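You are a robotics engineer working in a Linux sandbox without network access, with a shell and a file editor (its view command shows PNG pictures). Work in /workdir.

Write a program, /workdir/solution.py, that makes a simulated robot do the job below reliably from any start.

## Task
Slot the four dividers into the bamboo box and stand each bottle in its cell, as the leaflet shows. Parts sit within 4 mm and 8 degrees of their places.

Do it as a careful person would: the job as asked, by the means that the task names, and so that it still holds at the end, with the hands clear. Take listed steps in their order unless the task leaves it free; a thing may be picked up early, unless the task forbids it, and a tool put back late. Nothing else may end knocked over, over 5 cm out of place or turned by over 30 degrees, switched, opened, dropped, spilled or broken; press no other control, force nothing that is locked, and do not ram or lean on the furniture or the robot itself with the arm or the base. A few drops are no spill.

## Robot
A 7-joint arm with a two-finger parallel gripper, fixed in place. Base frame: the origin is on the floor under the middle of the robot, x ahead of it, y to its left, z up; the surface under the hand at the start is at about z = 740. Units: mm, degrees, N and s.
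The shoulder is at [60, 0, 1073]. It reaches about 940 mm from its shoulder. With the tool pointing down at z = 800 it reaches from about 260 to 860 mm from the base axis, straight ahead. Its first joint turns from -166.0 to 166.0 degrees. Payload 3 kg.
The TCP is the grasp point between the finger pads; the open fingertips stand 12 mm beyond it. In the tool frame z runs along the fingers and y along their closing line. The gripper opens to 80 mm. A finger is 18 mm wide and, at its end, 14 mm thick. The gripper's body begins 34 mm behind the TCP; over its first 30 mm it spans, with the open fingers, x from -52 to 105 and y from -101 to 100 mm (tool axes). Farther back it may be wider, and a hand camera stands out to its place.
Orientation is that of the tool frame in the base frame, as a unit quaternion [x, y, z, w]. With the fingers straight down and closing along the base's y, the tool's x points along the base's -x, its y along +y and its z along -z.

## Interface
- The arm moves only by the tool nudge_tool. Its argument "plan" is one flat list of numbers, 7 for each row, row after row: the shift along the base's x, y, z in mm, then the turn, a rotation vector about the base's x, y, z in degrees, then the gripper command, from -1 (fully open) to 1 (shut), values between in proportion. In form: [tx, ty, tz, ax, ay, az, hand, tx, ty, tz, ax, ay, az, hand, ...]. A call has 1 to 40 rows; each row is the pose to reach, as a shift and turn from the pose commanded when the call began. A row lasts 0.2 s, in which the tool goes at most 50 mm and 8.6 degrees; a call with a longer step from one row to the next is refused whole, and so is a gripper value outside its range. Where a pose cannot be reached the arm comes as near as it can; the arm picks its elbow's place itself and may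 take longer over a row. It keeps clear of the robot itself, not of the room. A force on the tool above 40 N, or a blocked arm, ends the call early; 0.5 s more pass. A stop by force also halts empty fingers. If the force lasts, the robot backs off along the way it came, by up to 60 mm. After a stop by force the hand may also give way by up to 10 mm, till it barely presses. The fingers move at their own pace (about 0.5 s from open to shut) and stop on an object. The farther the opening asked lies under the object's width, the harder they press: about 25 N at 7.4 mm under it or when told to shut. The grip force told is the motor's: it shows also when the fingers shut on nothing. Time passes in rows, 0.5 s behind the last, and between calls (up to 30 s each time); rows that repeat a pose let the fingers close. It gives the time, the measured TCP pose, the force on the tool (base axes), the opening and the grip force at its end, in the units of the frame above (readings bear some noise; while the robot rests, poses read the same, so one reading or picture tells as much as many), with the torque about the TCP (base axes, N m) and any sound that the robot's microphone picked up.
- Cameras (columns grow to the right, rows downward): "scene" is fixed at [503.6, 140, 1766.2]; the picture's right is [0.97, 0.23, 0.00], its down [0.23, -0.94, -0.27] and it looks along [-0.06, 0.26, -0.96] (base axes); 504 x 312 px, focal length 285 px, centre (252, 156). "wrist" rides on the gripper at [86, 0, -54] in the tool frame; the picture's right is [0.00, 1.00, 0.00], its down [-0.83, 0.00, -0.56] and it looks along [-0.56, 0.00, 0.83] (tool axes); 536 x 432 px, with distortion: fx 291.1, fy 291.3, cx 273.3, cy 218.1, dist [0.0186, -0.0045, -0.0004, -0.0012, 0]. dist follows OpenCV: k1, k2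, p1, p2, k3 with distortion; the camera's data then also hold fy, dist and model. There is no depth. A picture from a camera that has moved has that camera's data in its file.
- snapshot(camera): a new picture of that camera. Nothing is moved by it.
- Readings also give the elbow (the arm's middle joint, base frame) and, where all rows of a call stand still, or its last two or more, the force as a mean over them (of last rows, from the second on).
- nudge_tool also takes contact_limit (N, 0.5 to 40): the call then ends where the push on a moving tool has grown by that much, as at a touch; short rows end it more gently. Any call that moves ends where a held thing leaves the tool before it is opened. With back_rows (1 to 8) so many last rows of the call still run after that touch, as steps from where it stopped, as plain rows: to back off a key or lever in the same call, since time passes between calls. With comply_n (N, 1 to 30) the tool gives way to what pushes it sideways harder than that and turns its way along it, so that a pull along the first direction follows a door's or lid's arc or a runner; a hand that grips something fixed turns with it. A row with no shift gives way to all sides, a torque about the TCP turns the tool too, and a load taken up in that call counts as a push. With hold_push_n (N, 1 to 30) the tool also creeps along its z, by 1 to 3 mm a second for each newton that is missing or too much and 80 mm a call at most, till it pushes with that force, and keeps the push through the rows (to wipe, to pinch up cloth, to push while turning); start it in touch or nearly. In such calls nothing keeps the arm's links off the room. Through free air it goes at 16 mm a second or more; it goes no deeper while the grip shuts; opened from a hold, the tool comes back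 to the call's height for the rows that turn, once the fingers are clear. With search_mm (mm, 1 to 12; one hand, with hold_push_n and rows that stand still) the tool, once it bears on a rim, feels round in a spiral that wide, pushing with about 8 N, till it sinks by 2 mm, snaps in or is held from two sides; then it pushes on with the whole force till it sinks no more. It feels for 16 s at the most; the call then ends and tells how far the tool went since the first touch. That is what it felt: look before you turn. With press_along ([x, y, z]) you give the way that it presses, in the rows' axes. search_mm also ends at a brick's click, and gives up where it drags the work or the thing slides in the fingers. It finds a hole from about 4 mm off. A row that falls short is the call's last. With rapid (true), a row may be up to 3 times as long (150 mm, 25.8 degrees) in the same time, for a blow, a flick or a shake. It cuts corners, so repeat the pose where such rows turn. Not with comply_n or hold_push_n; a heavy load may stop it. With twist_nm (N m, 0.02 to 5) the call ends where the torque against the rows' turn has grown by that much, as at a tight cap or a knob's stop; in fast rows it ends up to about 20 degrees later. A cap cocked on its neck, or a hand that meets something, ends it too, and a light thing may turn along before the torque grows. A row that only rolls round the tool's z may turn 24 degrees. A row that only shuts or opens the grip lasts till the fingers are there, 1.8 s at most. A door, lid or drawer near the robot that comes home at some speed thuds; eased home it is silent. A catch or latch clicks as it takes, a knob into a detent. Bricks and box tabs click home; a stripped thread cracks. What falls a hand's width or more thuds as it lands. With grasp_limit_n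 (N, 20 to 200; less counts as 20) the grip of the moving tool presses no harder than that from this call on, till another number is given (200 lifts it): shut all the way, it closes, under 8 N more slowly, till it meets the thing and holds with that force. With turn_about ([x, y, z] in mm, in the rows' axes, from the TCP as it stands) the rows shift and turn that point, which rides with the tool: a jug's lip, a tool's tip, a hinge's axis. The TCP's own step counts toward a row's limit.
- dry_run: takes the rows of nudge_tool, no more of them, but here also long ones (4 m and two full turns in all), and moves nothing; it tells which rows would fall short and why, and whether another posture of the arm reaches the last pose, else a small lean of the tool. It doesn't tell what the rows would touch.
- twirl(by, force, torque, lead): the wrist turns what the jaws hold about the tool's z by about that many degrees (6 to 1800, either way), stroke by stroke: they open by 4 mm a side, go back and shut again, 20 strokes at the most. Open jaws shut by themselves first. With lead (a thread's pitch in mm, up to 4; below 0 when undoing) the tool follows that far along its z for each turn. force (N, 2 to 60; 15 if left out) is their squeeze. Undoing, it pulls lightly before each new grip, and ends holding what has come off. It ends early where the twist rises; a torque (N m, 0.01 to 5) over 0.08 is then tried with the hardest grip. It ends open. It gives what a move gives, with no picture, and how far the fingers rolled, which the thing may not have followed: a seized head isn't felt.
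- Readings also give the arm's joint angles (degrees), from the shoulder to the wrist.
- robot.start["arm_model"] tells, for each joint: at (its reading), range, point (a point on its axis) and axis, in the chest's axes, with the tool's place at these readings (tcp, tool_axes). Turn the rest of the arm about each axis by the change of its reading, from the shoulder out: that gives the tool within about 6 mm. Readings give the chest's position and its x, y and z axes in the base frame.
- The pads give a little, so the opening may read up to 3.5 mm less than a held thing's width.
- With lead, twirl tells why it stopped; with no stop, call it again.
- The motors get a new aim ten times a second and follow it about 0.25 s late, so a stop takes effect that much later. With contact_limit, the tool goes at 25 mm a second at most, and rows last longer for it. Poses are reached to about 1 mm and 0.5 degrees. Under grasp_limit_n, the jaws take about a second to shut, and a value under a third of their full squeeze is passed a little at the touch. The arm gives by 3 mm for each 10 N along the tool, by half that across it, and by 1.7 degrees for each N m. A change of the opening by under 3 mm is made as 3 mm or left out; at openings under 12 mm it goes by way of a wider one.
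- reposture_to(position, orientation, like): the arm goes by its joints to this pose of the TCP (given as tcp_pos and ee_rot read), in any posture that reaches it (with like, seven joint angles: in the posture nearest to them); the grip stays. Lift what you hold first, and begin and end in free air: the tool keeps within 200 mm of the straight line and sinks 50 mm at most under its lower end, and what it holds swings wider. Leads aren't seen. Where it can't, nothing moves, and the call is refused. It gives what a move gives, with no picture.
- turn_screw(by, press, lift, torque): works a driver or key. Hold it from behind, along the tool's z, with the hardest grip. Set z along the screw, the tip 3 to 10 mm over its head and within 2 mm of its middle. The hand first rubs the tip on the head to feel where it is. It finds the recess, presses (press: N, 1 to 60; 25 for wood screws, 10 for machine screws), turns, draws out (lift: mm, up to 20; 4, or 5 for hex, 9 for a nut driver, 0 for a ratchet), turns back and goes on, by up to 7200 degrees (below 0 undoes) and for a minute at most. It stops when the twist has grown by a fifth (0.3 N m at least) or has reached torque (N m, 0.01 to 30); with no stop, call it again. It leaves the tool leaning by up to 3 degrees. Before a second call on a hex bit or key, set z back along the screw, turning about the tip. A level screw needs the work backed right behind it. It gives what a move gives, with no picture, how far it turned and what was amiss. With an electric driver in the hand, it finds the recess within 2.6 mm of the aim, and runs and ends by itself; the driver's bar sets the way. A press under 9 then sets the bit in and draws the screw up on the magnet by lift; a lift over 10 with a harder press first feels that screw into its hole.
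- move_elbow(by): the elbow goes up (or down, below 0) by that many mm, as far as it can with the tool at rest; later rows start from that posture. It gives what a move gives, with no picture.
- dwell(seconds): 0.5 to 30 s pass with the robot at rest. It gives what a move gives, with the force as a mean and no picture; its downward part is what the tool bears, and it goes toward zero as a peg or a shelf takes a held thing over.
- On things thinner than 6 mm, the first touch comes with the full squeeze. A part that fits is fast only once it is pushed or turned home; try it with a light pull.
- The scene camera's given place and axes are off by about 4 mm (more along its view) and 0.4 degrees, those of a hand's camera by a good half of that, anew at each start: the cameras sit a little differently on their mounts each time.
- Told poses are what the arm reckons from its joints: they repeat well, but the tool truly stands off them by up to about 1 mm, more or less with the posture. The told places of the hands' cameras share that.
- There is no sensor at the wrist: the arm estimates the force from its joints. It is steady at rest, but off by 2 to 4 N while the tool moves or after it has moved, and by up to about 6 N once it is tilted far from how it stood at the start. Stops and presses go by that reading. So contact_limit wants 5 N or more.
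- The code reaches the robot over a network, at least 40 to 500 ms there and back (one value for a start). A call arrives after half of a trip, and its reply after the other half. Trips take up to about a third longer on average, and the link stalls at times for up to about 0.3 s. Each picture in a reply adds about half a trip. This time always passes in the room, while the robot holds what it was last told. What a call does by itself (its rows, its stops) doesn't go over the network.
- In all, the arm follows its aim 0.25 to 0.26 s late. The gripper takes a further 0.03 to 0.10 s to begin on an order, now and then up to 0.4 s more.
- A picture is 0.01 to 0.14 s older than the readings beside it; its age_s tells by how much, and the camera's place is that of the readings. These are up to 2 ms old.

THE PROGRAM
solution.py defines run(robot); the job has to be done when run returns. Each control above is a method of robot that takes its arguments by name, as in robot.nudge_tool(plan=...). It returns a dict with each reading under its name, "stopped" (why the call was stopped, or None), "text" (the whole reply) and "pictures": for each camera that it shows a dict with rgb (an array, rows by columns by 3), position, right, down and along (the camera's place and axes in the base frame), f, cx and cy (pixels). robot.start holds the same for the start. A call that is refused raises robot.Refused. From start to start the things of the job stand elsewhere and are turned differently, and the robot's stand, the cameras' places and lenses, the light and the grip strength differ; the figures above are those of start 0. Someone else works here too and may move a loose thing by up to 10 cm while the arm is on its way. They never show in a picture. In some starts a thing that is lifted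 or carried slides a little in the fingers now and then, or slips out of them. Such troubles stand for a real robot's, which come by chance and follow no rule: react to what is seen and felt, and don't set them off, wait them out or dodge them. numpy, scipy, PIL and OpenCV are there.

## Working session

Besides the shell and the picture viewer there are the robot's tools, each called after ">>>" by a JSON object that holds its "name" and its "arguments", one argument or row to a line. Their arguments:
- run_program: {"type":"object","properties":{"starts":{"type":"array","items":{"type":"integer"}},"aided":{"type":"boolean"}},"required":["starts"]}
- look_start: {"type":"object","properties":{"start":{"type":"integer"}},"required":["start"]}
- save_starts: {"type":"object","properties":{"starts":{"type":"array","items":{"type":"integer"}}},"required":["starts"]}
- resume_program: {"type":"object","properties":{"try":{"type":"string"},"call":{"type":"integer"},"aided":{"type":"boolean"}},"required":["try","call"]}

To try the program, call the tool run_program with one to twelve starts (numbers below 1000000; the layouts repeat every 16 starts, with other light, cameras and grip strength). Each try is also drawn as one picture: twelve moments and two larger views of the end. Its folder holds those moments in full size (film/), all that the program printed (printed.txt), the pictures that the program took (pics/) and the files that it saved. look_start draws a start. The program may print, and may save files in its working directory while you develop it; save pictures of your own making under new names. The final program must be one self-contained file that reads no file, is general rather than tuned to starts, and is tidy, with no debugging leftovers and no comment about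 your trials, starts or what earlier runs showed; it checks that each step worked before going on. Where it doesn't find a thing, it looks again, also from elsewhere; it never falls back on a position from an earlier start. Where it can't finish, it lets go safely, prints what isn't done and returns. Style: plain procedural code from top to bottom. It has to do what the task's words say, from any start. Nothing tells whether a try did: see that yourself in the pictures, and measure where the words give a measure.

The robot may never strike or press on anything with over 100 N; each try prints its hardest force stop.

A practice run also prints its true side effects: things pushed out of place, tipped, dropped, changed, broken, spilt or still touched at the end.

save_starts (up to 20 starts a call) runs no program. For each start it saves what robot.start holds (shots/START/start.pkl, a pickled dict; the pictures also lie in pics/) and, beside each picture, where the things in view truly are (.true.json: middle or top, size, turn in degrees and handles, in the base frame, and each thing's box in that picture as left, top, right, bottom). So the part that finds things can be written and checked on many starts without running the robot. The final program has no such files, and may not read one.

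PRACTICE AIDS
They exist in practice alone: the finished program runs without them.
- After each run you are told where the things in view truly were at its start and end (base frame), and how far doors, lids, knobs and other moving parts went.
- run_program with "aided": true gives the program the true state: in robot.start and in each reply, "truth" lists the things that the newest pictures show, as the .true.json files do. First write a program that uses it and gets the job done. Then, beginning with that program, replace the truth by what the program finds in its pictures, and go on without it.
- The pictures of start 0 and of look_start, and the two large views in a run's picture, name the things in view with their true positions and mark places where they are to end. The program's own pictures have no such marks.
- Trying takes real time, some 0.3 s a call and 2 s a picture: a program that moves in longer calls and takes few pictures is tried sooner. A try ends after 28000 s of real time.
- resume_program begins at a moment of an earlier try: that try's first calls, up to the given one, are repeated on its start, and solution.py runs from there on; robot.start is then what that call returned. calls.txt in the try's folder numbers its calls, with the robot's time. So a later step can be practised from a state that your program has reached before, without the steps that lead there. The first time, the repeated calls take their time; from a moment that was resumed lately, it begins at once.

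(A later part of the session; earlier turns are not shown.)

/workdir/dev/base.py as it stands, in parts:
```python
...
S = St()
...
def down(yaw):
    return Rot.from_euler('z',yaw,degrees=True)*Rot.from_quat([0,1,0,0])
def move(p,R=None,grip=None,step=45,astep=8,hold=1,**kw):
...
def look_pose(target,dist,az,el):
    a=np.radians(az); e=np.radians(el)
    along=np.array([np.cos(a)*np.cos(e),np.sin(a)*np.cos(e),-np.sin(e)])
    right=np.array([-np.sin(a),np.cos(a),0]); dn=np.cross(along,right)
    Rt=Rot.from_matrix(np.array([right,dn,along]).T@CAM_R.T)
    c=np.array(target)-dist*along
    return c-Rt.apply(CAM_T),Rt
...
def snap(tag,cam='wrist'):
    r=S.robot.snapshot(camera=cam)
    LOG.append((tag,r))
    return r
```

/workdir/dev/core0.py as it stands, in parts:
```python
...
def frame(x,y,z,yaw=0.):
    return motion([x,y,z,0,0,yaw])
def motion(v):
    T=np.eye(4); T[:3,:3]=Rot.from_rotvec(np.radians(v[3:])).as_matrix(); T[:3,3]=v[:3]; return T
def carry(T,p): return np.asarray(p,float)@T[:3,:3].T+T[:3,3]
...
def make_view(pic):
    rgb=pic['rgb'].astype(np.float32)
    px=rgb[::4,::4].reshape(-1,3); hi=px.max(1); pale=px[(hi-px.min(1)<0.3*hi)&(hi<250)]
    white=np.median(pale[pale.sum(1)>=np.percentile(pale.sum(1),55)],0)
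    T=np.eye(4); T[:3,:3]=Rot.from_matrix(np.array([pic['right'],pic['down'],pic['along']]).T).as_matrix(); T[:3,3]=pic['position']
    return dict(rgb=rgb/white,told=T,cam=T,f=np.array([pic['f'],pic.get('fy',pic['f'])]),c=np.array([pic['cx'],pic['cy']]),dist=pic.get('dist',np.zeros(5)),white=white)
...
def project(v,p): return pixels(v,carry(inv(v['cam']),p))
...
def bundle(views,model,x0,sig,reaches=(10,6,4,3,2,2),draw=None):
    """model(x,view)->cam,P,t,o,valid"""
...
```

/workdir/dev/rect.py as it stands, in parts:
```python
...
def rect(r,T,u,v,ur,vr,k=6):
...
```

```bash
cd /workdir; cat runs/006_start13/printed.txt; cat > dev/hand.py <<'E'
import sys,pickle,itertools; sys.path.insert(0,'dev')
from core0 import *
LOG=pickle.load(open('runs/005_start12/log.pkl','rb'))
M=motion([2.35,0.95,4.4,-0.12,0.08,-0.06])
def blocks(w):
    B=[([-22,-102,-100],[22,102,-34]),([-52,-20,-90],[-22,20,-34]),([66,-18,-82],[108,18,-42]),([22,-10,-105],[80,10,-65]),([-48,-48,-260],[48,48,-100])]
    for s in(-1,1):
        for x,y0,y1,z0,z1 in((9,0,14,-10,12.5),(10,3,20,-22,-10),(11,6,27,-34,-22)):
            y=sorted([s*(w/2+y0),s*(w/2+y1)]); B.append(([-x,y[0],z0],[x,y[1],z1]))
    return B
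ims=[]
for i,c,k in((0,'scene',3),(1,'scene',3),(2,'wrist',1.4),(5,'wrist',1.4)):
    r=LOG[i][1]; v=make_view(r['pictures'][c])
    if c=='wrist': v['cam']=v['told']@M
    T=np.eye(4); T[:3,:3]=Rot.from_quat(r['ee_rot']).as_matrix(); T[:3,3]=r['tcp_pos']
    im=cv2.resize(r['pictures'][c]['rgb'][:,:,::-1],None,fx=k,fy=k,interpolation=cv2.INTER_CUBIC)
    for lo,hi in blocks(r['width'])[5 if c=='wrist' else 0:]:
        P=np.array(list(itertools.product(*zip(lo,hi))),float); uv=(project(v,carry(T,P))+.5)*k
        cv2.polylines(im,[cv2.convexHull(uv.astype(np.int32))],True,(0,0,255))
    ims.append(im[0:680,450:1200] if c=='scene' else im[-260:,:750])
cv2.imwrite('dev/a.png',np.vstack([np.hstack(ims[:2]),np.hstack(ims[2:])]))
E
python3 dev/hand.py
```

```text
(500, 60) [ 0.3 -0.6 -0.4] 0.2 [29.0, 4.6, -24.0, 136.7, 3.2, 39.1, -62.4] [164.0, 19.0, 1382.0] None 2.9 []
(500, 170) [0.1 0.8 0.5] 0.1 [21.5, 4.3, -16.4, 136.5, 2.1, 39.4, -171.4] [164.1, 16.0, 1381.8] None 6.6 []
(500, 200) [-0.5 -0.6  0.2] 0.4 [19.5, 4.1, -14.5, 137.0, 1.8, 38.7, -201.4] [163.0, 15.1, 1383.1] None 8.4 []
(500, 215) [ 0.5 -0.2 -0.4] 0.3 [-77.2, 35.6, 83.4, 133.4, -46.8, 52.6, -182.3] [181.8, -169.0, 1324.0] None 12.5 []
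(500, 230) [-0.8  0.5  0.3] 0.3 [-78.0, 38.8, 84.7, 133.2, -49.9, 54.7, -195.7] [182.9, -183.0, 1314.0] None 13.9 []
(500, 245) [0.5 1.  0.1] 0.3 [-77.9, 43.5, 85.8, 132.3, -54.1, 58.4, -207.7] [187.0, -200.0, 1297.8] None 15.3 []
(500, 170) [-0.1 -0.7 -0.4] 0.3 [-75.9, 28.3, 81.0, 134.3, -38.7, 48.1, -142.7] [178.1, -137.2, 1345.0] None 18.3 []
(500, 60) [0.2 0.  0. ] 0.4 [-59.3, 10.0, 64.0, 136.0, -13.8, 40.6, -50.3] [170.0, -40.0, 1377.9] None 22.1 []
(500, -80) [-0.1  0.2  0.1] 0.4 [-43.2, 6.4, 48.0, 136.3, -7.7, 40.0, 85.6] [168.0, -16.8, 1381.0] None 26.7 []
(500, -110) [ 0.  -0.1  0.3] 0.3 [-39.7, 5.7, 44.4, 136.7, -6.2, 39.1, 114.5] [166.1, -12.9, 1382.0] None 28.5 []
(500, -125) [-0.2 -0.3  0.1] 0.4 [81.8, 18.2, -76.3, 135.7, 26.2, 42.8, 106.3] [156.1, 104.9, 1366.9] None 32.6 []
(500, -140) [ 0.2  0.2 -0.4] 0.4 [85.1, 27.1, -80.3, 134.2, 37.4, 47.8, 113.6] [153.9, 149.0, 1347.9] None 34.0 []
(500, -155) [0.1 0.3 0. ] 0.4 [88.2, 41.9, -85.4, 132.8, 52.9, 56.8, 118.6] [149.0, 213.0, 1304.0] None 35.4 []
(500, -60) [ 0.1 -0.2  0.3] 0.1 [83.4, 21.4, -78.2, 135.1, 30.8, 44.6, 38.1] [155.1, 121.1, 1361.0] None 38.7 []
(620, 60) [ 0.3  0.1 -0.2] 0.4 [41.6, 27.5, -39.6, 110.2, 22.4, 50.0, -74.4] [245.9, 95.1, 1324.0] None 43.0 []
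(620, 170) [-0.4 -0.1 -0.7] 0.5 [24.7, 23.2, -21.1, 110.7, 10.6, 48.1, -176.6] [250.2, 55.0, 1333.0] None 46.7 []
(620, 200) [-0.1 -0.1  0.9] 0.4 [21.3, 22.5, -17.4, 110.8, 9.1, 47.9, -206.4] [250.0, 47.0, 1334.9] None 48.5 []
(620, 215) [-0.1 -0.5  0.1] 0.3 [-11.5, 22.8, 17.7, 110.6, -9.2, 48.1, -208.8] [256.0, -15.1, 1334.1] None 50.0 []
(620, 230) [-0.2  0.3 -0.4] 0.2 [-43.1, 34.1, 53.4, 109.2, -33.5, 53.9, -208.6] [264.0, -101.1, 1307.0] None 51.4 []
(620, 245) [ 0.3 -0.   0.6] 0.3 [-58.0, 60.8, 79.4, 106.1, -63.9, 73.2, -208.5] [279.0, -198.0, 1214.0] None 52.9 []
(620, 170) [ 0.2 -0.2 -0.8] 0.2 [-55.6, 52.1, 72.8, 106.8, -55.3, 66.4, -137.4] [274.1, -174.1, 1247.8] None 55.9 []
(620, 60) [-0.2  0.2 -0.1] 0.1 [-47.3, 37.9, 58.9, 108.8, -39.3, 56.3, -35.4] [266.1, -119.1, 1296.1] None 59.6 []
(620, -80) [-0.4 -0.1  0.2] 0.1 [-27.7, 26.1, 35.2, 110.3, -19.3, 49.7, 92.7] [258.9, -50.2, 1327.0] None 64.2 []
(620, -110) [0.2 0.3 0. ] 0.3 [-18.6, 23.7, 25.2, 110.8, -13.2, 48.0, 118.7] [256.1, -29.1, 1332.0] None 66.1 []
(620, -125) [-0.   0.3 -0.1] 0.4 [22.3, 22.9, -18.6, 110.5, 9.8, 48.4, 118.3] [249.9, 49.8, 1334.1] None 67.5 []
(620, -140) [ 0.5 -0.4  0.2] 0.3 [53.3, 34.3, -53.7, 109.0, 33.8, 54.2, 118.8] [244.1, 135.9, 1305.9] None 68.9 []
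(620, -155) [-0.4  0.8  0.3] 0.2 [68.0, 60.4, -79.1, 106.1, 63.3, 73.0, 118.8] [240.9, 232.0, 1215.0] None 70.3 []
(620, -60) [ 0.2 -0.5 -0.5] 0.3 [64.2, 48.9, -70.1, 107.1, 51.9, 64.2, 28.8] [240.8, 197.0, 1260.1] None 73.7 []
(740, 60) [ 0.1 -0.2  0. ] 0.3 [34.1, 52.2, -44.0, 73.8, 36.4, 68.3, -76.9] [329.0, 112.9, 1220.0] None 77.9 []
(740, 170) [ 0.2 -0.1  0.2] 0.3 [24.5, 46.6, -28.1, 74.8, 22.1, 64.2, -180.8] [330.0, 80.8, 1236.9] None 81.7 []
(740, 200) [ 0.3  0.  -0.3] 0.1 [21.4, 45.4, -23.4, 75.1, 18.6, 63.2, -209.1] [330.9, 71.1, 1241.0] None 83.5 []
(740, 215) [-0.4 -0.1  0.5] 0.3 [-6.6, 43.9, 16.3, 75.7, -12.5, 62.2, -208.8] [337.0, -9.1, 1245.9] None 85.0 []
(740, 230) [-0.2 -0.3  0.1] 0.2 [-30.5, 58.4, 56.4, 73.3, -48.0, 72.3, -208.9] [347.1, -89.0, 1199.9] None 86.6 []
(740, 245) [ 0.1 -0.9  0. ] 7.7 [-37.7, 87.5, 95.7, 71.2, -89.6, 95.9, -208.7] [360.0, -128.0, 1095.1] None 88.1 ['out of reach, approached as far as the arm can: row 2 (row 2: joint 7 at its end (1 is at the shoulder); short by 1.0 mm and 8.0 degrees)']
(740, 170) [-0.4  0.9 -0.3] 0.3 [-37.6, 84.3, 91.7, 70.8, -84.9, 93.5, -141.4] [359.0, -126.0, 1107.2] None 90.9 []
(740, 60) [ 0.  -0.3  0.2] 0.2 [-37.5, 82.4, 89.4, 70.7, -82.7, 92.2, -31.8] [359.1, -124.9, 1113.9] None 94.7 []
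(740, -80) [ 0.1  0.1 -0.3] 0.2 [-37.4, 78.9, 84.9, 71.0, -77.9, 89.0, 107.7] [357.1, -124.1, 1127.1] None 99.3 []
(740, -110) [ 0.4 -0.1  0.7] 0.2 [-10.8, 45.1, 22.4, 75.4, -17.7, 62.7, 118.7] [338.9, -20.8, 1241.9] None 101.3 []
(740, -125) [-0.4  0.7 -0.9] 0.3 [17.0, 44.1, -16.9, 75.8, 13.4, 61.9, 118.5] [330.8, 57.9, 1245.0] None 102.8 []
(740, -140) [-0.2 -0.4  0.4] 0.3 [40.3, 58.5, -56.3, 72.9, 47.7, 72.8, 119.0] [327.9, 137.0, 1199.1] None 104.4 []
(740, -155) [-0.6  0.3  0.3] 7.6 [47.5, 87.2, -95.4, 71.0, 89.3, 96.2, 118.8] [334.0, 177.0, 1096.1] None 106.0 ['out of reach, approached as far as the arm can: row 2 (row 2: joint 7 at its end (1 is at the shoulder); short by 0.0 mm and 8.0 degrees)']
(740, -60) [-0.3 -1.  -0.6] 0.5 [48.0, 83.1, -90.2, 71.6, 83.9, 92.0, 31.2] [331.1, 177.7, 1111.2] None 109.2 []
(780, 0, 0) [1.  0.  1.1] 0.5 [29.1, 86.5, -77.6, 53.1, 79.3, 82.1, -20.9] [375.9, 83.1, 1075.0] None 112.4 []
(795, 0, 0) [-0.1  0.8 -1.2] 0.2 [23.3, 87.5, -76.8, 43.5, 78.9, 82.7, -17.2] [383.2, 51.1, 1068.1] None 114.3 []
(803, 0, 0) [-0.2 -0.6  0.3] 0.3 [16.9, 88.8, -76.7, 32.6, 78.0, 83.9, -13.2] [385.8, 15.1, 1061.1] None 115.5 []
(850, 20, 0) [0.1 0.5 0. ] 0.4 [25.4, 89.0, -73.6, 47.2, 85.0, 60.3, -20.9] [379.9, 64.1, 1055.0] None 117.1 []
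(865, 20, 0) [-0.2 -0.2  0. ] 0.2 [17.2, 91.6, -74.6, 32.9, 82.8, 60.8, -14.6] [385.0, 17.0, 1042.0] None 118.5 []
(780, 0, 90) [0.6 0.  0.6] 0.1 [27.9, 82.1, -69.6, 53.7, 71.2, 78.7, -110.4] [376.0, 79.9, 1088.0] None 121.9 []
(850, -20, 180) [-0.7 -0.3 -0.8] 0.4 [24.7, 84.7, -64.6, 48.8, 75.7, 55.7, -200.9] [379.9, 64.9, 1066.9] None 125.3 []
(865, -20, 180) [0.1 0.4 0.7] 0.5 [14.9, 89.0, -65.1, 30.9, 72.8, 59.1, -193.5] [385.1, 8.9, 1044.1] None 126.7 []
```

View /workdir/dev/a.png

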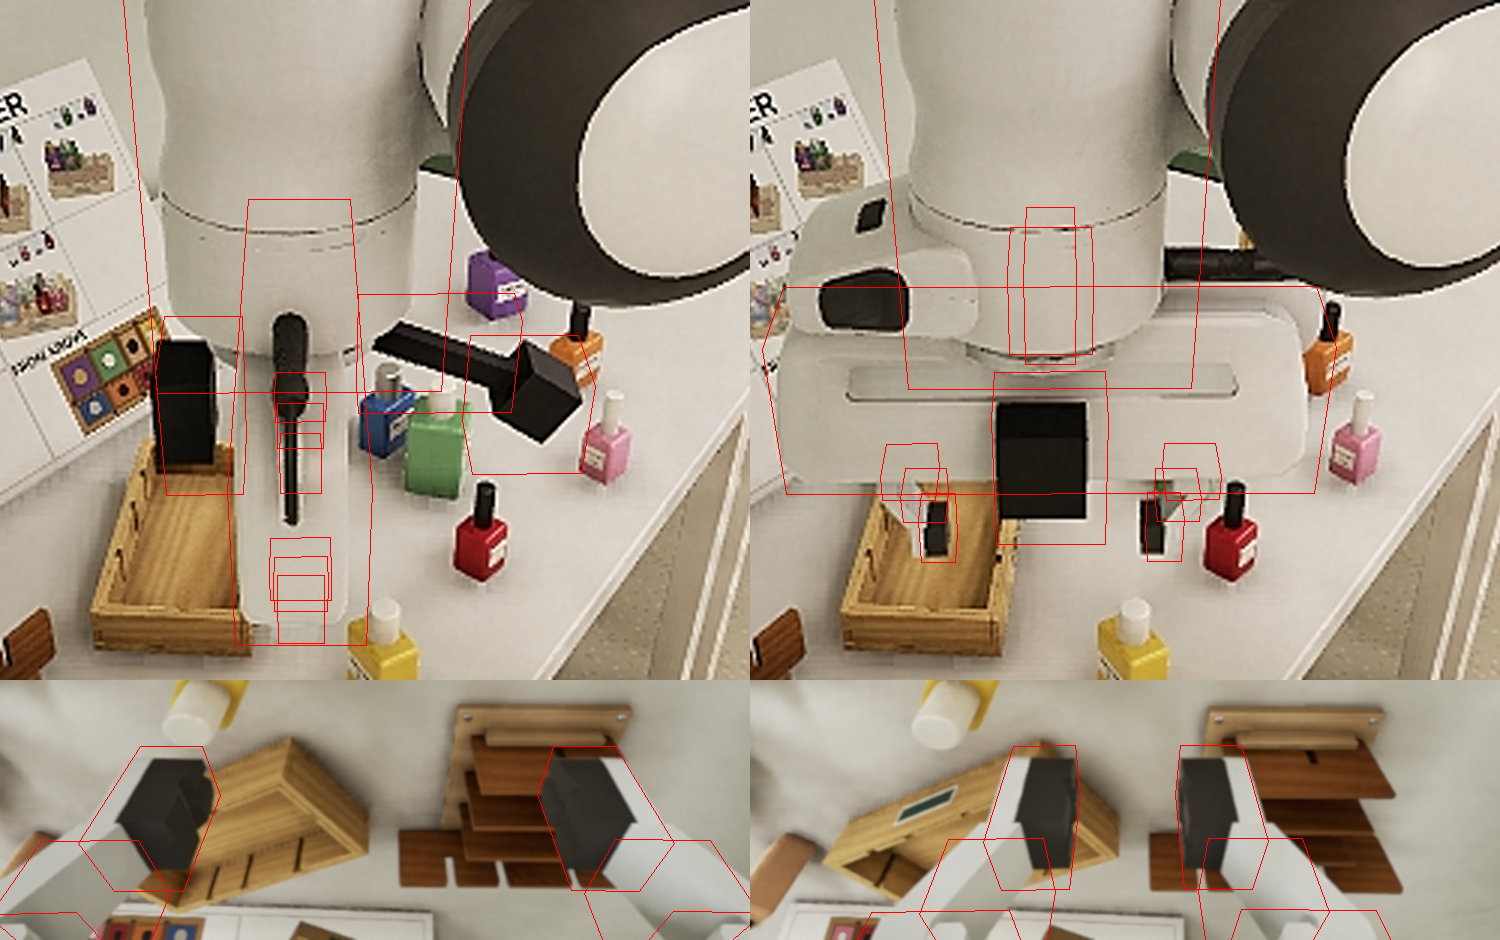

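```bash
cd /workdir; cat > dev/ba3.py <<'E'
import sys,pickle; sys.path.insert(0,'dev')
from rect import *
np.set_printoptions(precision=2,suppress=True,linewidth=150)
V=[make_view(r['pictures']['wrist']) for t,r in L2 if t in('all','tl','tr','ml','mr','br','bl')]
def sheet(x): return frame(x[0],x[1],740+x[4],x[2])@motion([0,0,0,-x[3],0,0])
def model(x,v):
    T=sheet(x); n=30; s=np.linspace(.03,.97,n); W,H=x[5:7]
    P=np.r_[np.c_[(s-.5)*W,0*s,0*s],np.c_[(s-.5)*W,0*s,0*s+H],np.c_[0*s-W/2,0*s,s*H],np.c_[0*s+W/2,0*s,s*H]]
    t=np.r_[np.tile([1.,0,0],(2*n,1)),np.tile([0,0,1.],(2*n,1))]
    return v['told']@M,carry(T,P),t@T[:3,:3].T,None,np.ones(4*n,bool)
x,s=bundle(V,model,[623-96.5*.766,647-96.5*.643,-50,27,0,420,297],[20,20,2,5,2,.1,10],reaches=(16,14,10,8,6,4,3,2)); print(x)
T=sheet(x); al=[r for t,r in L2 if t=='all'][0]
a=rect(al,T,[1,0,0],[0,0,1],(-220,220),(-10,310),k=2.4)
rack=[r for t,r in L2 if t=='rack']; Tr=frame(212.1,622.3,740,-45)
b=rect(rack[3],Tr@frame(0,0,8),[0,1,0],[-1,0,0],(-90,90),(-60,60),k=3); c=rect(rack[3],Tr@frame(35,0,0),[0,1,0],[0,0,1],(-90,90),(-10,60),k=3)
z=np.zeros((a.shape[0],540,3),np.uint8); z[:360]=b; z[360:570]=c
cv2.imwrite('dev/a.png',np.hstack([a,z]))
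E
python3 dev/ba3.py
```

```text
n 292 mad 0.172
[548.85 584.43 -49.57  29.88   5.68 420.02 293.24]
```

View /workdir/dev/a.png

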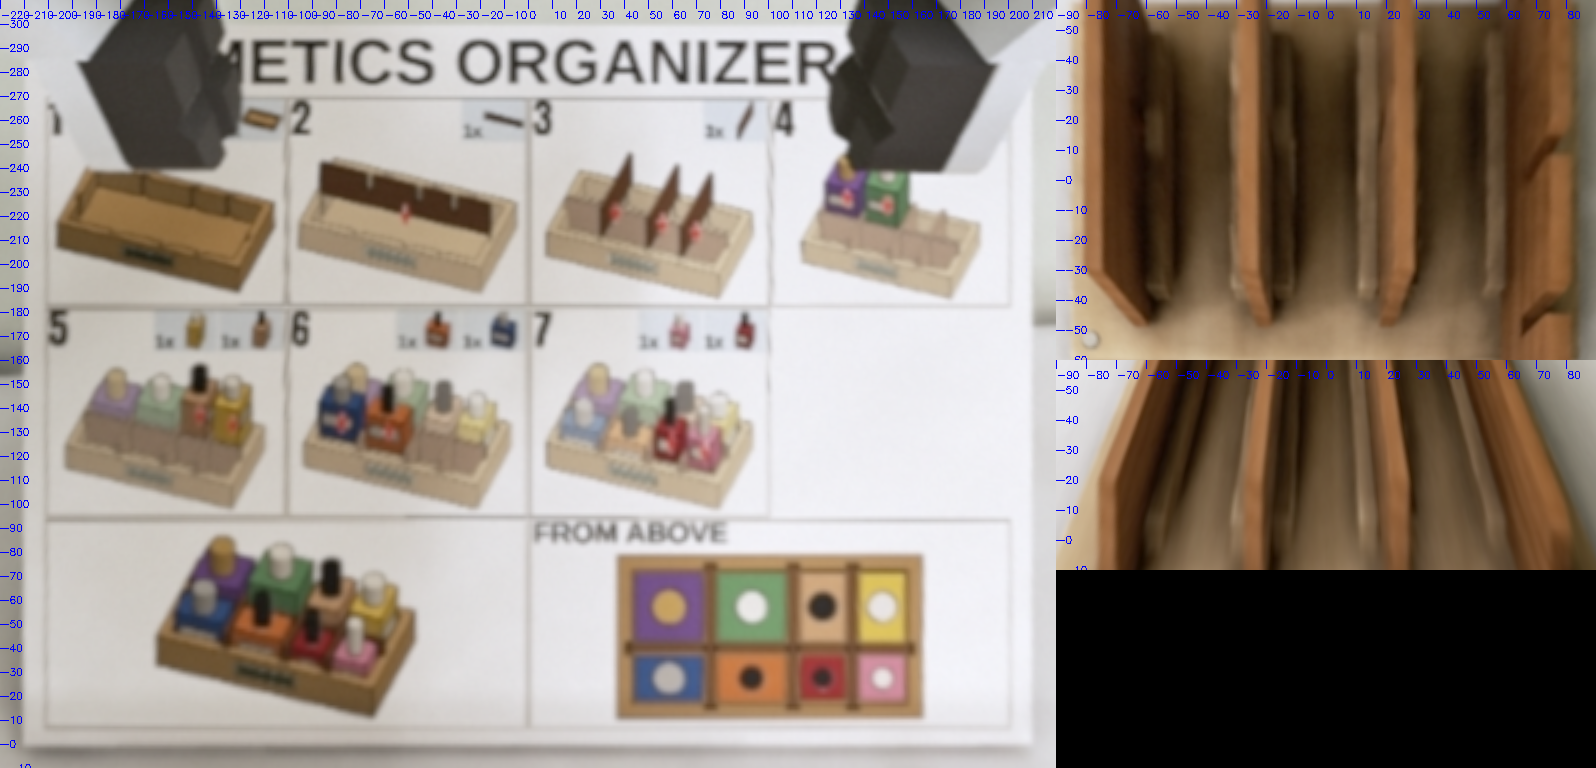

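```bash
mkdir -p /workdir/src; cd /workdir/src; cat > 1_things.py <<'E'
"""Slot four dividers into a bamboo box and stand eight bottles in its cells.

Every thing is modelled as a few blocks. The wrist camera finds a thing roughly
by its colour and exactly by fitting the blocks' edges to the picture. The same
blocks serve to choose grasps that keep the hand clear. Poses are 4 x 4 matrices
in the base frame; a thing's origin is the middle of its foot. Units: mm, degrees.
"""
import itertools

import cv2
import numpy as np
from numpy.linalg import inv, norm
from scipy.ndimage import gaussian_filter, gaussian_filter1d
from scipy.spatial.transform import Rotation


class Trouble(Exception):
    """A step did not work out."""


# ---------------------------------------------------------------- poses

def motion(v):
    """The transform for a shift and a rotation vector, six numbers in all."""
    pose = np.eye(4)
    pose[:3, :3] = Rotation.from_rotvec(np.radians(v[3:])).as_matrix()
    pose[:3, 3] = v[:3]
    return pose


def frame(x=0.0, y=0.0, z=0.0, yaw=0.0):
    return motion([x, y, z, 0, 0, yaw])


def turn_of(pose):
    return Rotation.from_matrix(pose[:3, :3]).as_rotvec(degrees=True)


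def carry(pose, points):
    return np.asarray(points, float) @ pose[:3, :3].T + pose[:3, 3]


def shifted(pose, x=0.0, y=0.0, z=0.0):
    return frame(x, y, z) @ pose


def turned(pose, rotvec):
    """The pose turned about its own origin and the base's axes."""
    result = motion([0, 0, 0, *rotvec]) @ pose
    result[:3, 3] = pose[:3, 3]
    return result


def apart(a, b):
    """Distance and angle between two poses."""
    return norm(a[:3, 3] - b[:3, 3]), norm(turn_of(a @ inv(b)))


def heading(pose):
    return np.degrees(np.arctan2(-pose[0, 1], pose[1, 1]))


def wrap(angle):
    return (angle + 180) % 360 - 180


def hand_pose(x, y, z, yaw, pitch=0.0):
    """Fingers down, camera looking towards yaw; pitch swings the fingertips that way."""
    return frame(x, y, z, yaw) @ motion([0, 0, 0, 0, 180 - pitch, 0])


# ---------------------------------------------------------------- the things

TABLE = 740.0
SHOULDER = np.array([60.0, 0.0, 1073.0])
BOX_FLOOR, BOX_RIM, DIVIDER_HEIGHT = 8.0, 38.0, 46.0
GROOVES_X, GROOVE_Y = (-41.0, 16.0, 57.0), -8.0

# Body length, width and height, cap radius and whole height.
BOTTLES = {
    "perfume": (46.6, 46.6, 57.6, 11.8, 88.0),
    "cleanser": (46.8, 46.8, 71.7, 11.0, 98.0),
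    "foundation": (46.8, 30.5, 61.7, 9.9, 96.0),
    "sunscreen": (46.6, 30.5, 65.4, 10.8, 90.0),
    "cologne": (46.6, 30.4, 51.7, 10.9, 78.0),
    "hair oil": (46.6, 30.4, 49.7, 8.3, 84.0),
    "red polish": (30.4, 30.4, 43.8, 7.0, 80.0),
    "pink polish": (30.4, 30.4, 43.8, 7.2, 80.0),
}

# The leaflet's plan in its order: x, y and yaw in the box, whose name plate faces -y.
# A bottle's labels are on its two y faces.
PLAN = {
    "long divider": (0.0, GROOVE_Y, 0),
    "short divider 1": (GROOVES_X[0], 0.0, 90),
    "short divider 2": (GROOVES_X[1], 0.0, 90),
    "short divider 3": (GROOVES_X[2], 0.0, 90),
    "perfume": (-69.5, 20.5, 0),
    "cleanser": (-12.5, 20.5, 0),
    "foundation": (36.5, 20.5, 90),
    "sunscreen": (77.5, 20.5, 90),
    "cologne": (-69.5, -28.5, 0),
    "hair oil": (-12.5, -28.5, 0),
    "red polish": (36.5, -28.5, 0),
    "pink polish": (77.5, -28.5, 0),
}
DIVIDERS = [name for name in PLAN if name not in BOTTLES]
RACK_SLOTS = {name: frame(0, 60 - 40 * k, 8) for k, name in enumerate(DIVIDERS)}

# Hue, its spread, and the ranges of saturation and brightness, with the table as white.
WALNUT = (24, 8, 0.55, 1.1, 0.06, 0.72)
COLOURS = {
    "perfume": (277, 22, 0.22, 1.1, 0.10, 2),
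    "cleanser": (116, 30, 0.15, 0.75, 0.15, 2),
    "foundation": (28, 7, 0.22, 0.62, 0.35, 2),
    "sunscreen": (47, 7, 0.42, 1.1, 0.35, 2),
    "cologne": (220, 15, 0.28, 1.1, 0.10, 2),
    "hair oil": (24, 6, 0.56, 1.1, 0.35, 2),
    "red polish": (-1, 10, 0.55, 1.1, 0.12, 2),
    "pink polish": (-20, 19, 0.14, 0.56, 0.35, 2),
    "box": (36, 8, 0.30, 0.90, 0.15, 2),
    "full rack": WALNUT,
    **{name: WALNUT for name in DIVIDERS},
}

# The sheet leans back on its stand. Its coloured spots, in mm on the sheet: the
# plan view at 0.6 of full size, and some bottles in the other drawings.
SHEET = motion([0, 0, 6, -30, 0, 0])
SHEET_SPOTS = [(name, 100 + 0.6 * PLAN[name][0], 45 + 0.6 * PLAN[name][1] + dy)
               for name in BOTTLES for dy in (-8, 8)]
SHEET_SPOTS += [("perfume", -135, 69), ("cleanser", -108, 62), ("cologne", -140, 51),
                ("hair oil", -112, 45), ("cologne", -78, 143), ("hair oil", -59, 136),
                ("perfume", 131, 231), ("cleanser", 149, 229), ("red polish", 58, 134)]


def block(x0, x1, y0, y1, z0, z1, radius=0.0):
    """Middle, half sizes and edge radius."""
    return [(x0 + x1) / 2, (y0 + y1) / 2, (z0 + z1) / 2,
            abs(x1 - x0) / 2, abs(y1 - y0) / 2, abs(z1 - z0) / 2, radius]


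def spans(half, cuts, width):
    """What is left of -half..half between cuts of that width."""
    ends = [-half] + [c + s * width / 2 for c in cuts for s in (-1, 1)] + [half]
    return list(zip(ends[::2], ends[1::2]))


def build_shapes():
    box = [block(-105.5, 105.5, -56.5, 56.5, 0, BOX_FLOOR)]
    for s in (-1, 1):
        box.append(block(-105.5, 105.5, s * 51, s * 56.5, 0, BOX_RIM))
        box.append(block(s * 100, s * 105.5, -56.5, 56.5, 0, BOX_RIM))
        box += [block(a, b, s * 46.5, s * 56.5, 0, BOX_RIM) for a, b in spans(100, GROOVES_X, 6)]
        box += [block(s * 95.5, s * 105.5, a, b, 0, BOX_RIM) for a, b in spans(51, [GROOVE_Y], 6)]
    half, top = DIVIDER_HEIGHT / 2, DIVIDER_HEIGHT
    long = [block(a, b, -2.5, 2.5, 0, top) for a, b in spans(99, GROOVES_X, 7)]
    short = [block(a, b, -2.5, 2.5, 0, top) for a, b in spans(50, [GROOVE_Y], 6)]
    shapes = {name: short + [block(-50, 50, -2.5, 2.5, half, top)] for name in DIVIDERS}
    shapes["long divider"] = long + [block(-99, 99, -2.5, 2.5, 0, half)]
    shapes["box"] = box
    shapes["rack"] = [block(-60, 60, -85, 85, 0, 8)] + [
        block(-40, 40, slot[1, 3] + s * 3, slot[1, 3] + s * 8, 0, 20)
        for slot in RACK_SLOTS.values() for s in (-1, 1)]
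    shapes["full rack"] = [np.add(b, [*RACK_SLOTS[name][:3, 3], 0, 0, 0, 0])
                           for name in DIVIDERS for b in shapes[name]]
    shapes["leaflet"] = [block(-215, 215, -3, 130, -5, 302)]
    for name, (length, width, body, cap, height) in BOTTLES.items():
        shapes[name] = [block(-length / 2, length / 2, -width / 2, width / 2, 0, body, 4.5),
                        block(-cap, cap, -cap, cap, body, height, cap)]
    return {name: np.array(blocks, float) for name, blocks in shapes.items()}


def finger_blocks(opening):
    steps = ((9, 0, 14, -8, 12), (10, 3, 20, -21, -8), (11, 6, 27, -34, -21))
    return np.array([block(-x, x, s * (opening / 2 + y0), s * (opening / 2 + y1), z0, z1)
                     for x, y0, y1, z0, z1 in steps for s in (-1, 1)])


def depth_outside(points, blocks):
    """Distance of each point from the nearest block, negative inside."""
    radius = blocks[:, 6]
    q = np.abs(points[:, None] - blocks[:, :3]) - blocks[:, 3:6]
    side = q[..., :2] + radius[:, None]
    side = norm(np.maximum(side, 0), axis=2) + np.minimum(side.max(2), 0) - radius
    q = np.stack([side, q[..., 2]], 2)
    return (norm(np.maximum(q, 0), axis=2) + np.minimum(q.max(2), 0)).min(1)


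def edge_samples(blocks):
    """Points along the true edges: place, direction, both face normals, radius, is-cap."""
    rows, axes = [], np.eye(3)
    for b, k, s1, s2 in itertools.product(blocks, range(3), (-1, 1), (-1, 1)):
        half, radius = b[3:6], b[6]
        is_cap = radius >= half[0]
        if is_cap and k != 2:
            continue
        n1, n2 = s1 * axes[(k + 1) % 3], s2 * axes[(k + 2) % 3]
        reach = half[k] - (3 if is_cap else radius + 1.5)
        for t in np.linspace(-reach, reach, max(3, int(reach / 1.6))):
            place = b[:3] + (n1 + n2) * (half - radius) + t * axes[k]
            rows.append([*place, *axes[k], *n1, *n2, radius, is_cap])
    rows = np.array(rows)
    across = 0.3 * (rows[:, 6:9] - rows[:, 9:12])
    free = np.minimum(depth_outside(rows[:, :3] + across, blocks),
                      depth_outside(rows[:, :3] - across, blocks)) > 0.1
    return rows[free | (rows[:, 12] > 0)]


def surface_points(blocks, step):
    points = []
    for b in blocks:
        grid = np.array(list(itertools.product(
            *[np.linspace(-1, 1, int(np.ceil(2 * h / step)) + 1) for h in b[3:6]])))
        points.append(b[:3] + grid[np.abs(grid).max(1) == 1] * b[3:6])
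    return np.vstack(points)


SHAPES = build_shapes()
EDGES = {name: edge_samples(SHAPES[name]) for name in COLOURS}
HAND_POINTS = np.vstack([
    surface_points(np.array([block(-21, 21, -102, 102, -50, -34),
                             block(-52, -21, -19, 19, -50, -34),
                             block(68, 107, -16, 16, -60, -40)]), 8),
    surface_points(np.array([block(-21, 21, -102, 102, -100, -50),
                             block(-52, 107, -19, 19, -90, -60),
                             block(-50, 70, -90, 90, -160, -105),
                             block(-50, 50, -50, 50, -260, -160)]), 25)])
E
cat > 2_sight.py <<'E'


# ---------------------------------------------------------------- pictures

def make_view(picture, hand, opening):
    """A white-balanced picture with what is known of the camera and the hand."""
    rgb = picture["rgb"].astype(np.float32)
    some = rgb[::4, ::4].reshape(-1, 3)
    top = some.max(1)
    pale = some[(top - some.min(1) <= 0.3 * top) & (top < 253)]
    white = np.median(pale[pale.sum(1) >= np.percentile(pale.sum(1), 55)], axis=0)
    rgb /= np.maximum(white, 1)
    told = np.eye(4)
    axes = np.array([picture["right"], picture["down"], picture["along"]]).T
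    told[:3, :3], told[:3, 3] = Rotation.from_matrix(axes).as_matrix(), picture["position"]
    return {"rgb": rgb, "hsv": cv2.cvtColor(cv2.GaussianBlur(rgb, (0, 0), 0.6), cv2.COLOR_RGB2HSV),
            "told": told, "camera": told, "hand": hand, "opening": opening, "tints": {},
            "focal": np.array([picture["f"], picture.get("fy", picture["f"])]),
            "centre": np.array([picture["cx"], picture["cy"]]),
            "dist": picture.get("dist", np.zeros(5))}


def project(view, points, camera=None):
    """Pixel positions of points in the base frame."""
    p = carry(inv(view["camera"] if camera is None else camera), points)
    depth = np.maximum(p[..., 2], 1e-3)
    x, y = np.clip(p[..., 0] / depth, -3, 3), np.clip(p[..., 1] / depth, -3, 3)
    k1, k2, p1, p2, k3 = view["dist"]
    r2 = x * x + y * y
    gain = 1 + r2 * (k1 + np.minimum(r2, 2) * (k2 + r2 * k3))
    return view["centre"] + view["focal"] * np.stack(
        [x * gain + 2 * p1 * x * y + p2 * (r2 + 2 * x * x),
         y * gain + 2 * p2 * x * y + p1 * (r2 + 2 * y * y)], -1)


def sample(image, pixels):
    """Values at a 2-D array of pixel positions; zero beyond the picture."""
    pixels = pixels.astype(np.float32)
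    return cv2.remap(image, pixels[..., 0], pixels[..., 1], cv2.INTER_LINEAR)


def tint(view, name):
    """Two layers: how much each pixel has the thing's colour, and whether it counts."""
    colour = COLOURS[name]
    if colour not in view["tints"]:
        hue, spread, sat0, sat1, val0, val1 = colour
        h, s, v = cv2.split(view["hsv"])
        like = np.exp(-(wrap(h - hue) / spread) ** 4)
        for margin in (s - sat0, sat1 - s, v - val0, val1 - v):
            like *= np.clip(0.5 + margin / 0.1, 0, 1)
        counts = np.ones_like(like)
        for b in finger_blocks(view["opening"]):
            corners = project(view, carry(view["hand"], surface_points([b], 100)))
            cv2.fillConvexPoly(counts, cv2.convexHull(corners.astype(np.int32)), 0)
        view["tints"][colour] = np.dstack([like * counts, counts])
    return view["tints"][colour]


def hidden(eye, points, pose, blocks, grow):
    """Which points have one of the blocks, grown by so much, between them and the eye."""
    back = inv(pose)
    start = carry(back, eye)
    rays = (carry(back, points) - start)[:, None]
    rays = np.where(np.abs(rays) < 1e-9, 1e-9, rays)
    half = blocks[:, 3:6] + np.reshape(grow, (-1, 1))
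    a, b = (blocks[:, :3] - half - start) / rays, (blocks[:, :3] + half - start) / rays
    enter, leave = np.minimum(a, b).max(2), np.maximum(a, b).min(2)
    return ((enter < leave) & (enter < 1) & (leave > 0)).any(1)


def visible_edges(view, name, pose, others):
    """Edge points that the camera sees, in the thing's frame, with their direction, the way
    out of the thing, and whether its colour ends there."""
    edges, blocks = EDGES[name], SHAPES[name]
    eye = view["camera"][:3, 3]
    n1, n2, radius = edges[:, 6:9], edges[:, 9:12], edges[:, 12:13]
    to_eye = carry(inv(pose), eye) - edges[:, :3]
    a, b = (to_eye * n1).sum(1, keepdims=True), (to_eye * n2).sum(1, keepdims=True)
    far = np.hypot(a, b) + 1e-9
    rim = ((a > radius) != (b > radius))[:, 0]
    crease = ((a > 0) & (b > 0) & (radius == 0))[:, 0]
    outward = (np.abs(b) * n1 + np.abs(a) * n2 + radius * (a * n1 + b * n2) / far) / far
    outward /= norm(outward, axis=1, keepdims=True) + 1e-9
    local = edges[:, :3] + radius * outward
    points = carry(pose, local)
    pixels = project(view, points)
    keep = (rim | crease) & (pixels > 5).all(1) & (pixels < np.array(view["rgb"].shape[1::-1]) - 6).all(1)
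    covers = [(pose, blocks, -0.1 - 0.32 * blocks[:, 6]),
              (view["hand"], finger_blocks(view["opening"]), 0.5)]
    covers += [(at, SHAPES[other], 0.8) for other, at in others.items()]
    for at, cover, grow in covers:
        keep[keep] = ~hidden(eye, points[keep], at, cover, grow)
    beyond = 3 * carry(pose, local + 3 * outward)[keep] - 2 * eye
    outline = rim[keep] & (edges[keep, 13] == 0) & ~hidden(eye, beyond, pose, blocks, -0.32 * blocks[:, 6])
    return local[keep], edges[keep, 3:6], outward[keep], outline


# ---------------------------------------------------------------- finding things

def outline_scores(views, name, pose, others, shifts):
    """For each shift of the pose: its colour just inside the outline less that outside."""
    sums = np.zeros((2, len(shifts), 2))
    for view in views:
        local, _, outward, outline = visible_edges(view, name, pose, others)
        if outline.sum() < 8:
            continue
        stride = 1 + outline.sum() // 60
        local, outward = local[outline][::stride], outward[outline][::stride]
        for side, depth in ((0, -2.5), (0, -7), (1, 4)):
            points = carry(pose, local + depth * outward)
            sums[side] += sample(tint(view, name), project(view, points + shifts[:, None])).sum(1)
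    inside, outside = sums[..., 0] / (sums[..., 1] + [[10], [5]])
    return inside - outside


def best_pose(score, pose, shift, turn, steps):
    """Try a grid of level shifts and turns of the pose; gives the best pose and its score."""
    line = np.linspace(-shift, shift, steps[0])
    shifts = np.array([(x, y, 0) for x in line for y in line])
    best = (pose, -1.0)
    for yaw in np.linspace(-turn, turn, steps[1]):
        trial = turned(pose, [0, 0, yaw])
        scores = score(trial, shifts)
        if scores.max() > best[1]:
            best = (shifted(trial, *shifts[scores.argmax()]), scores.max())
    return best


def home_in(views, name, pose, others, shift, turn):
    """Rough pose of a thing by its colour, within so much of a guess, and the score."""
    def score(trial, shifts):
        return outline_scores(views, name, trial, others, shifts)

    step = 15 if name in BOTTLES else 9
    pose, _ = best_pose(score, pose, shift, turn, (11, 2 * int(turn / step) + 1))
    pose, _ = best_pose(score, pose, max(shift / 3, 4), step, (7, 5))
    return best_pose(score, pose, 2.5, step / 3, (5, 5))


def likely_spots(views, name, height, size, count):
    """Places on the table where a patch of the thing's colour and size shows."""
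    xs, ys = np.meshgrid(np.arange(-500, 1000, 5.0), np.arange(-900, 1000, 5.0))
    points = np.dstack([xs, ys, np.full_like(xs, TABLE + height)])
    total = sum(sample(tint(view, name), project(view, points)) for view in views)
    share = total[..., 0] / np.maximum(total[..., 1], 1)
    peaks = gaussian_filter(share, size / 20) - 0.8 * gaussian_filter(share, size / 7)
    peaks[np.hypot(xs - SHOULDER[0], ys - SHOULDER[1]) > 980] = 0
    spots = []
    while len(spots) < count and peaks.max() > 0.04:
        k = np.unravel_index(peaks.argmax(), peaks.shape)
        spots.append(frame(xs[k], ys[k], TABLE))
        peaks[np.hypot(xs - xs[k], ys - ys[k]) < 0.7 * size] = 0
    return spots


def find_leaflet(views):
    """Pose of the sheet, from its coloured spots; None if it does not show."""
    middle = frame(-100, -22, 0) @ SHEET

    def score(trial, shifts):
        sums = np.zeros((len(shifts), 2))
        for view, (name, x, z) in itertools.product(views, SHEET_SPOTS):
            points = carry(trial @ middle, [(x - 3, 0, z), (x + 3, 0, z)]) + shifts[:, None]
            sums += sample(tint(view, name), project(view, points)).sum(1)
        return sums[:, 0] / (sums[:, 1] + 20)

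    found = []
    for spot in likely_spots(views, "perfume", 55, 30, 6):
        pose, _ = best_pose(score, spot, 50, 180, (15, 25))
        pose, _ = best_pose(score, pose, 12, 12, (9, 9))
        found.append(best_pose(score, pose, 4, 3, (5, 7)))
    pose, value = max(found, key=lambda f: f[1], default=(None, 0))
    return pose @ middle if value > 0.3 else None


def match_edges(view, name, pose, others, reach):
    """Pair the model's edge points with the picture's edges within reach (pixels)."""
    local, direction, outward, outline = visible_edges(view, name, pose, others)
    if len(local) == 0:
        return local, np.zeros((0, 2)), np.zeros((0, 2)), np.zeros(0)
    pixels = project(view, carry(pose, local))
    along = project(view, carry(pose, local + direction)) - pixels
    along /= norm(along, axis=1, keepdims=True) + 1e-9
    normal = along[:, ::-1] * [1, -1]
    out = project(view, carry(pose, local + outward)) - pixels
    normal[(normal * out).sum(1) < 0] *= -1
    steps = np.arange(-reach - 2.5, reach + 2.6, 0.5)
    lines = pixels[:, None] + steps[:, None] * normal[:, None]
    lines = np.clip(lines, 1.5, np.array(view["rgb"].shape[1::-1]) - 2.5)
    profile = sum(sample(view["rgb"], lines + k * along[:, None]) for k in (-1.2, 0, 1.2)) / 3
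    slope = norm(gaussian_filter1d(profile, 1.5, axis=1, order=1), axis=2)
    slope /= 0.15 + gaussian_filter1d(profile.mean(2), 3, axis=1)
    like = sample(tint(view, name), lines)[..., 0]
    ending = np.clip(np.roll(like, 5, 1) - np.roll(like, -5, 1), 0, 1)
    merit = slope * np.exp(-0.5 * (steps / reach) ** 2) * np.where(outline[:, None], 0.25 + ending, 1)
    merit *= (slope >= np.roll(slope, 1, 1)) & (slope >= np.roll(slope, -1, 1)) & (np.abs(steps) <= reach)
    row, k = np.arange(len(local)), np.clip(merit.argmax(1), 1, len(steps) - 2)
    before, peak, after = (slope[row, k + d] for d in (-1, 0, 1))
    offset = steps[k] + np.clip(0.25 * (before - after) / np.minimum(before - 2 * peak + after, -1e-9), -1, 1)
    weight = np.clip((peak - 0.008) / 0.035, 0, 1) * (merit[row, k] > 0)
    return local, pixels + offset[:, None] * normal, normal, weight


def fit(views, name, pose, others, leeway, reaches=(6, 4, 2.5, 2), mount_leeway=None):
    """Fit the thing's edges to the pictures. leeway says how far the pose may be off in each
    of its own six directions; with mount_leeway the camera's mount is fitted as well.
    Gives the pose, the share and number of edge points that agree, and the mount's change."""
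    spread = np.array([*leeway, *(mount_leeway or ())], float)
    cameras = [view["camera"] for view in views]
    x = np.zeros(len(spread))

    def unpack(x):
        return pose @ motion(x[:6]), motion(x[6:]) if mount_leeway else np.eye(4)

    def errors(x):
        at, mount = unpack(x)
        return np.concatenate([((project(view, carry(at, local), camera @ mount) - found) * normal).sum(1)
                               for view, camera, (local, found, normal, _) in zip(views, cameras, matches)])

    for reach in reaches:
        at, mount = unpack(x)
        matches = [match_edges({**view, "camera": camera @ mount}, name, at, others, reach)
                   for view, camera in zip(views, cameras)]
        strength = np.concatenate([m[3] for m in matches])
        error = errors(x)
        slopes = np.array([errors(x + 1e-3 * e) - error for e in np.eye(len(x))]).T / 1e-3
        step = np.zeros(len(x))
        for scale in (0.6, 0.4, 0.25, 0.25):
            weight = strength / (1 + ((error + slopes @ step) / (scale * reach)) ** 2) ** 2
            step = -np.linalg.solve(slopes.T @ (slopes * weight[:, None]) + np.diag(spread ** -2),
                                    slopes.T @ (weight * error) + x / spread ** 2)
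        x = x + step
    agree = (np.abs(errors(x)) < 1.1) & (strength > 0.3)
    at, mount = unpack(x)
    return at, agree.sum() / max(len(agree), 1), agree.sum(), mount
E
cat > ../dev/surv.py <<'E'
import pickle
def run(robot):
    S.robot=robot; S.last=robot.start; S.grip=-1
    sc=robot.start['pictures']['scene']; aim=sc['position']+sc['along']*(740-sc['position'][2])/sc['along'][2]
    az0=np.degrees(np.arctan2(aim[1],aim[0]-60))
    for d in (-32,0,32):
        a=np.radians(az0+d)
        move([60+400*np.cos(a),400*np.sin(a),1130],down(az0+d)*Rot.from_euler('y',6,degrees=True)); snap('survey')
    th=robot.start['truth']
    b=[t for t in th if 'box' in t['name']][0]; c=np.array(b['centre']); az=np.degrees(np.arctan2(c[1],c[0]-60))
    move([c[0]-40,c[1]-40,950],down(az))
    for roll,el,d in ((-70,56,250),(20,72,240),(100,56,220),(180,56,260)):
        p,R=look_pose(c,d,az+roll,el); move(p,R); snap('box')
    c=np.mean([t['centre'] for t in th if 'divider' in t['name']],0); az=np.degrees(np.arctan2(c[1],c[0]-60))
    move(pose()[0],down(az+20))
    for roll in (-10,55):
        p,R=look_pose(c,260,az+roll,56); move(p,R); snap('rack')
    pickle.dump((robot.start,LOG),open('log.pkl','wb'))
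E
cd /workdir; cat dev/base.py dev/surv.py > solution.py
```

```text
(no output)
```

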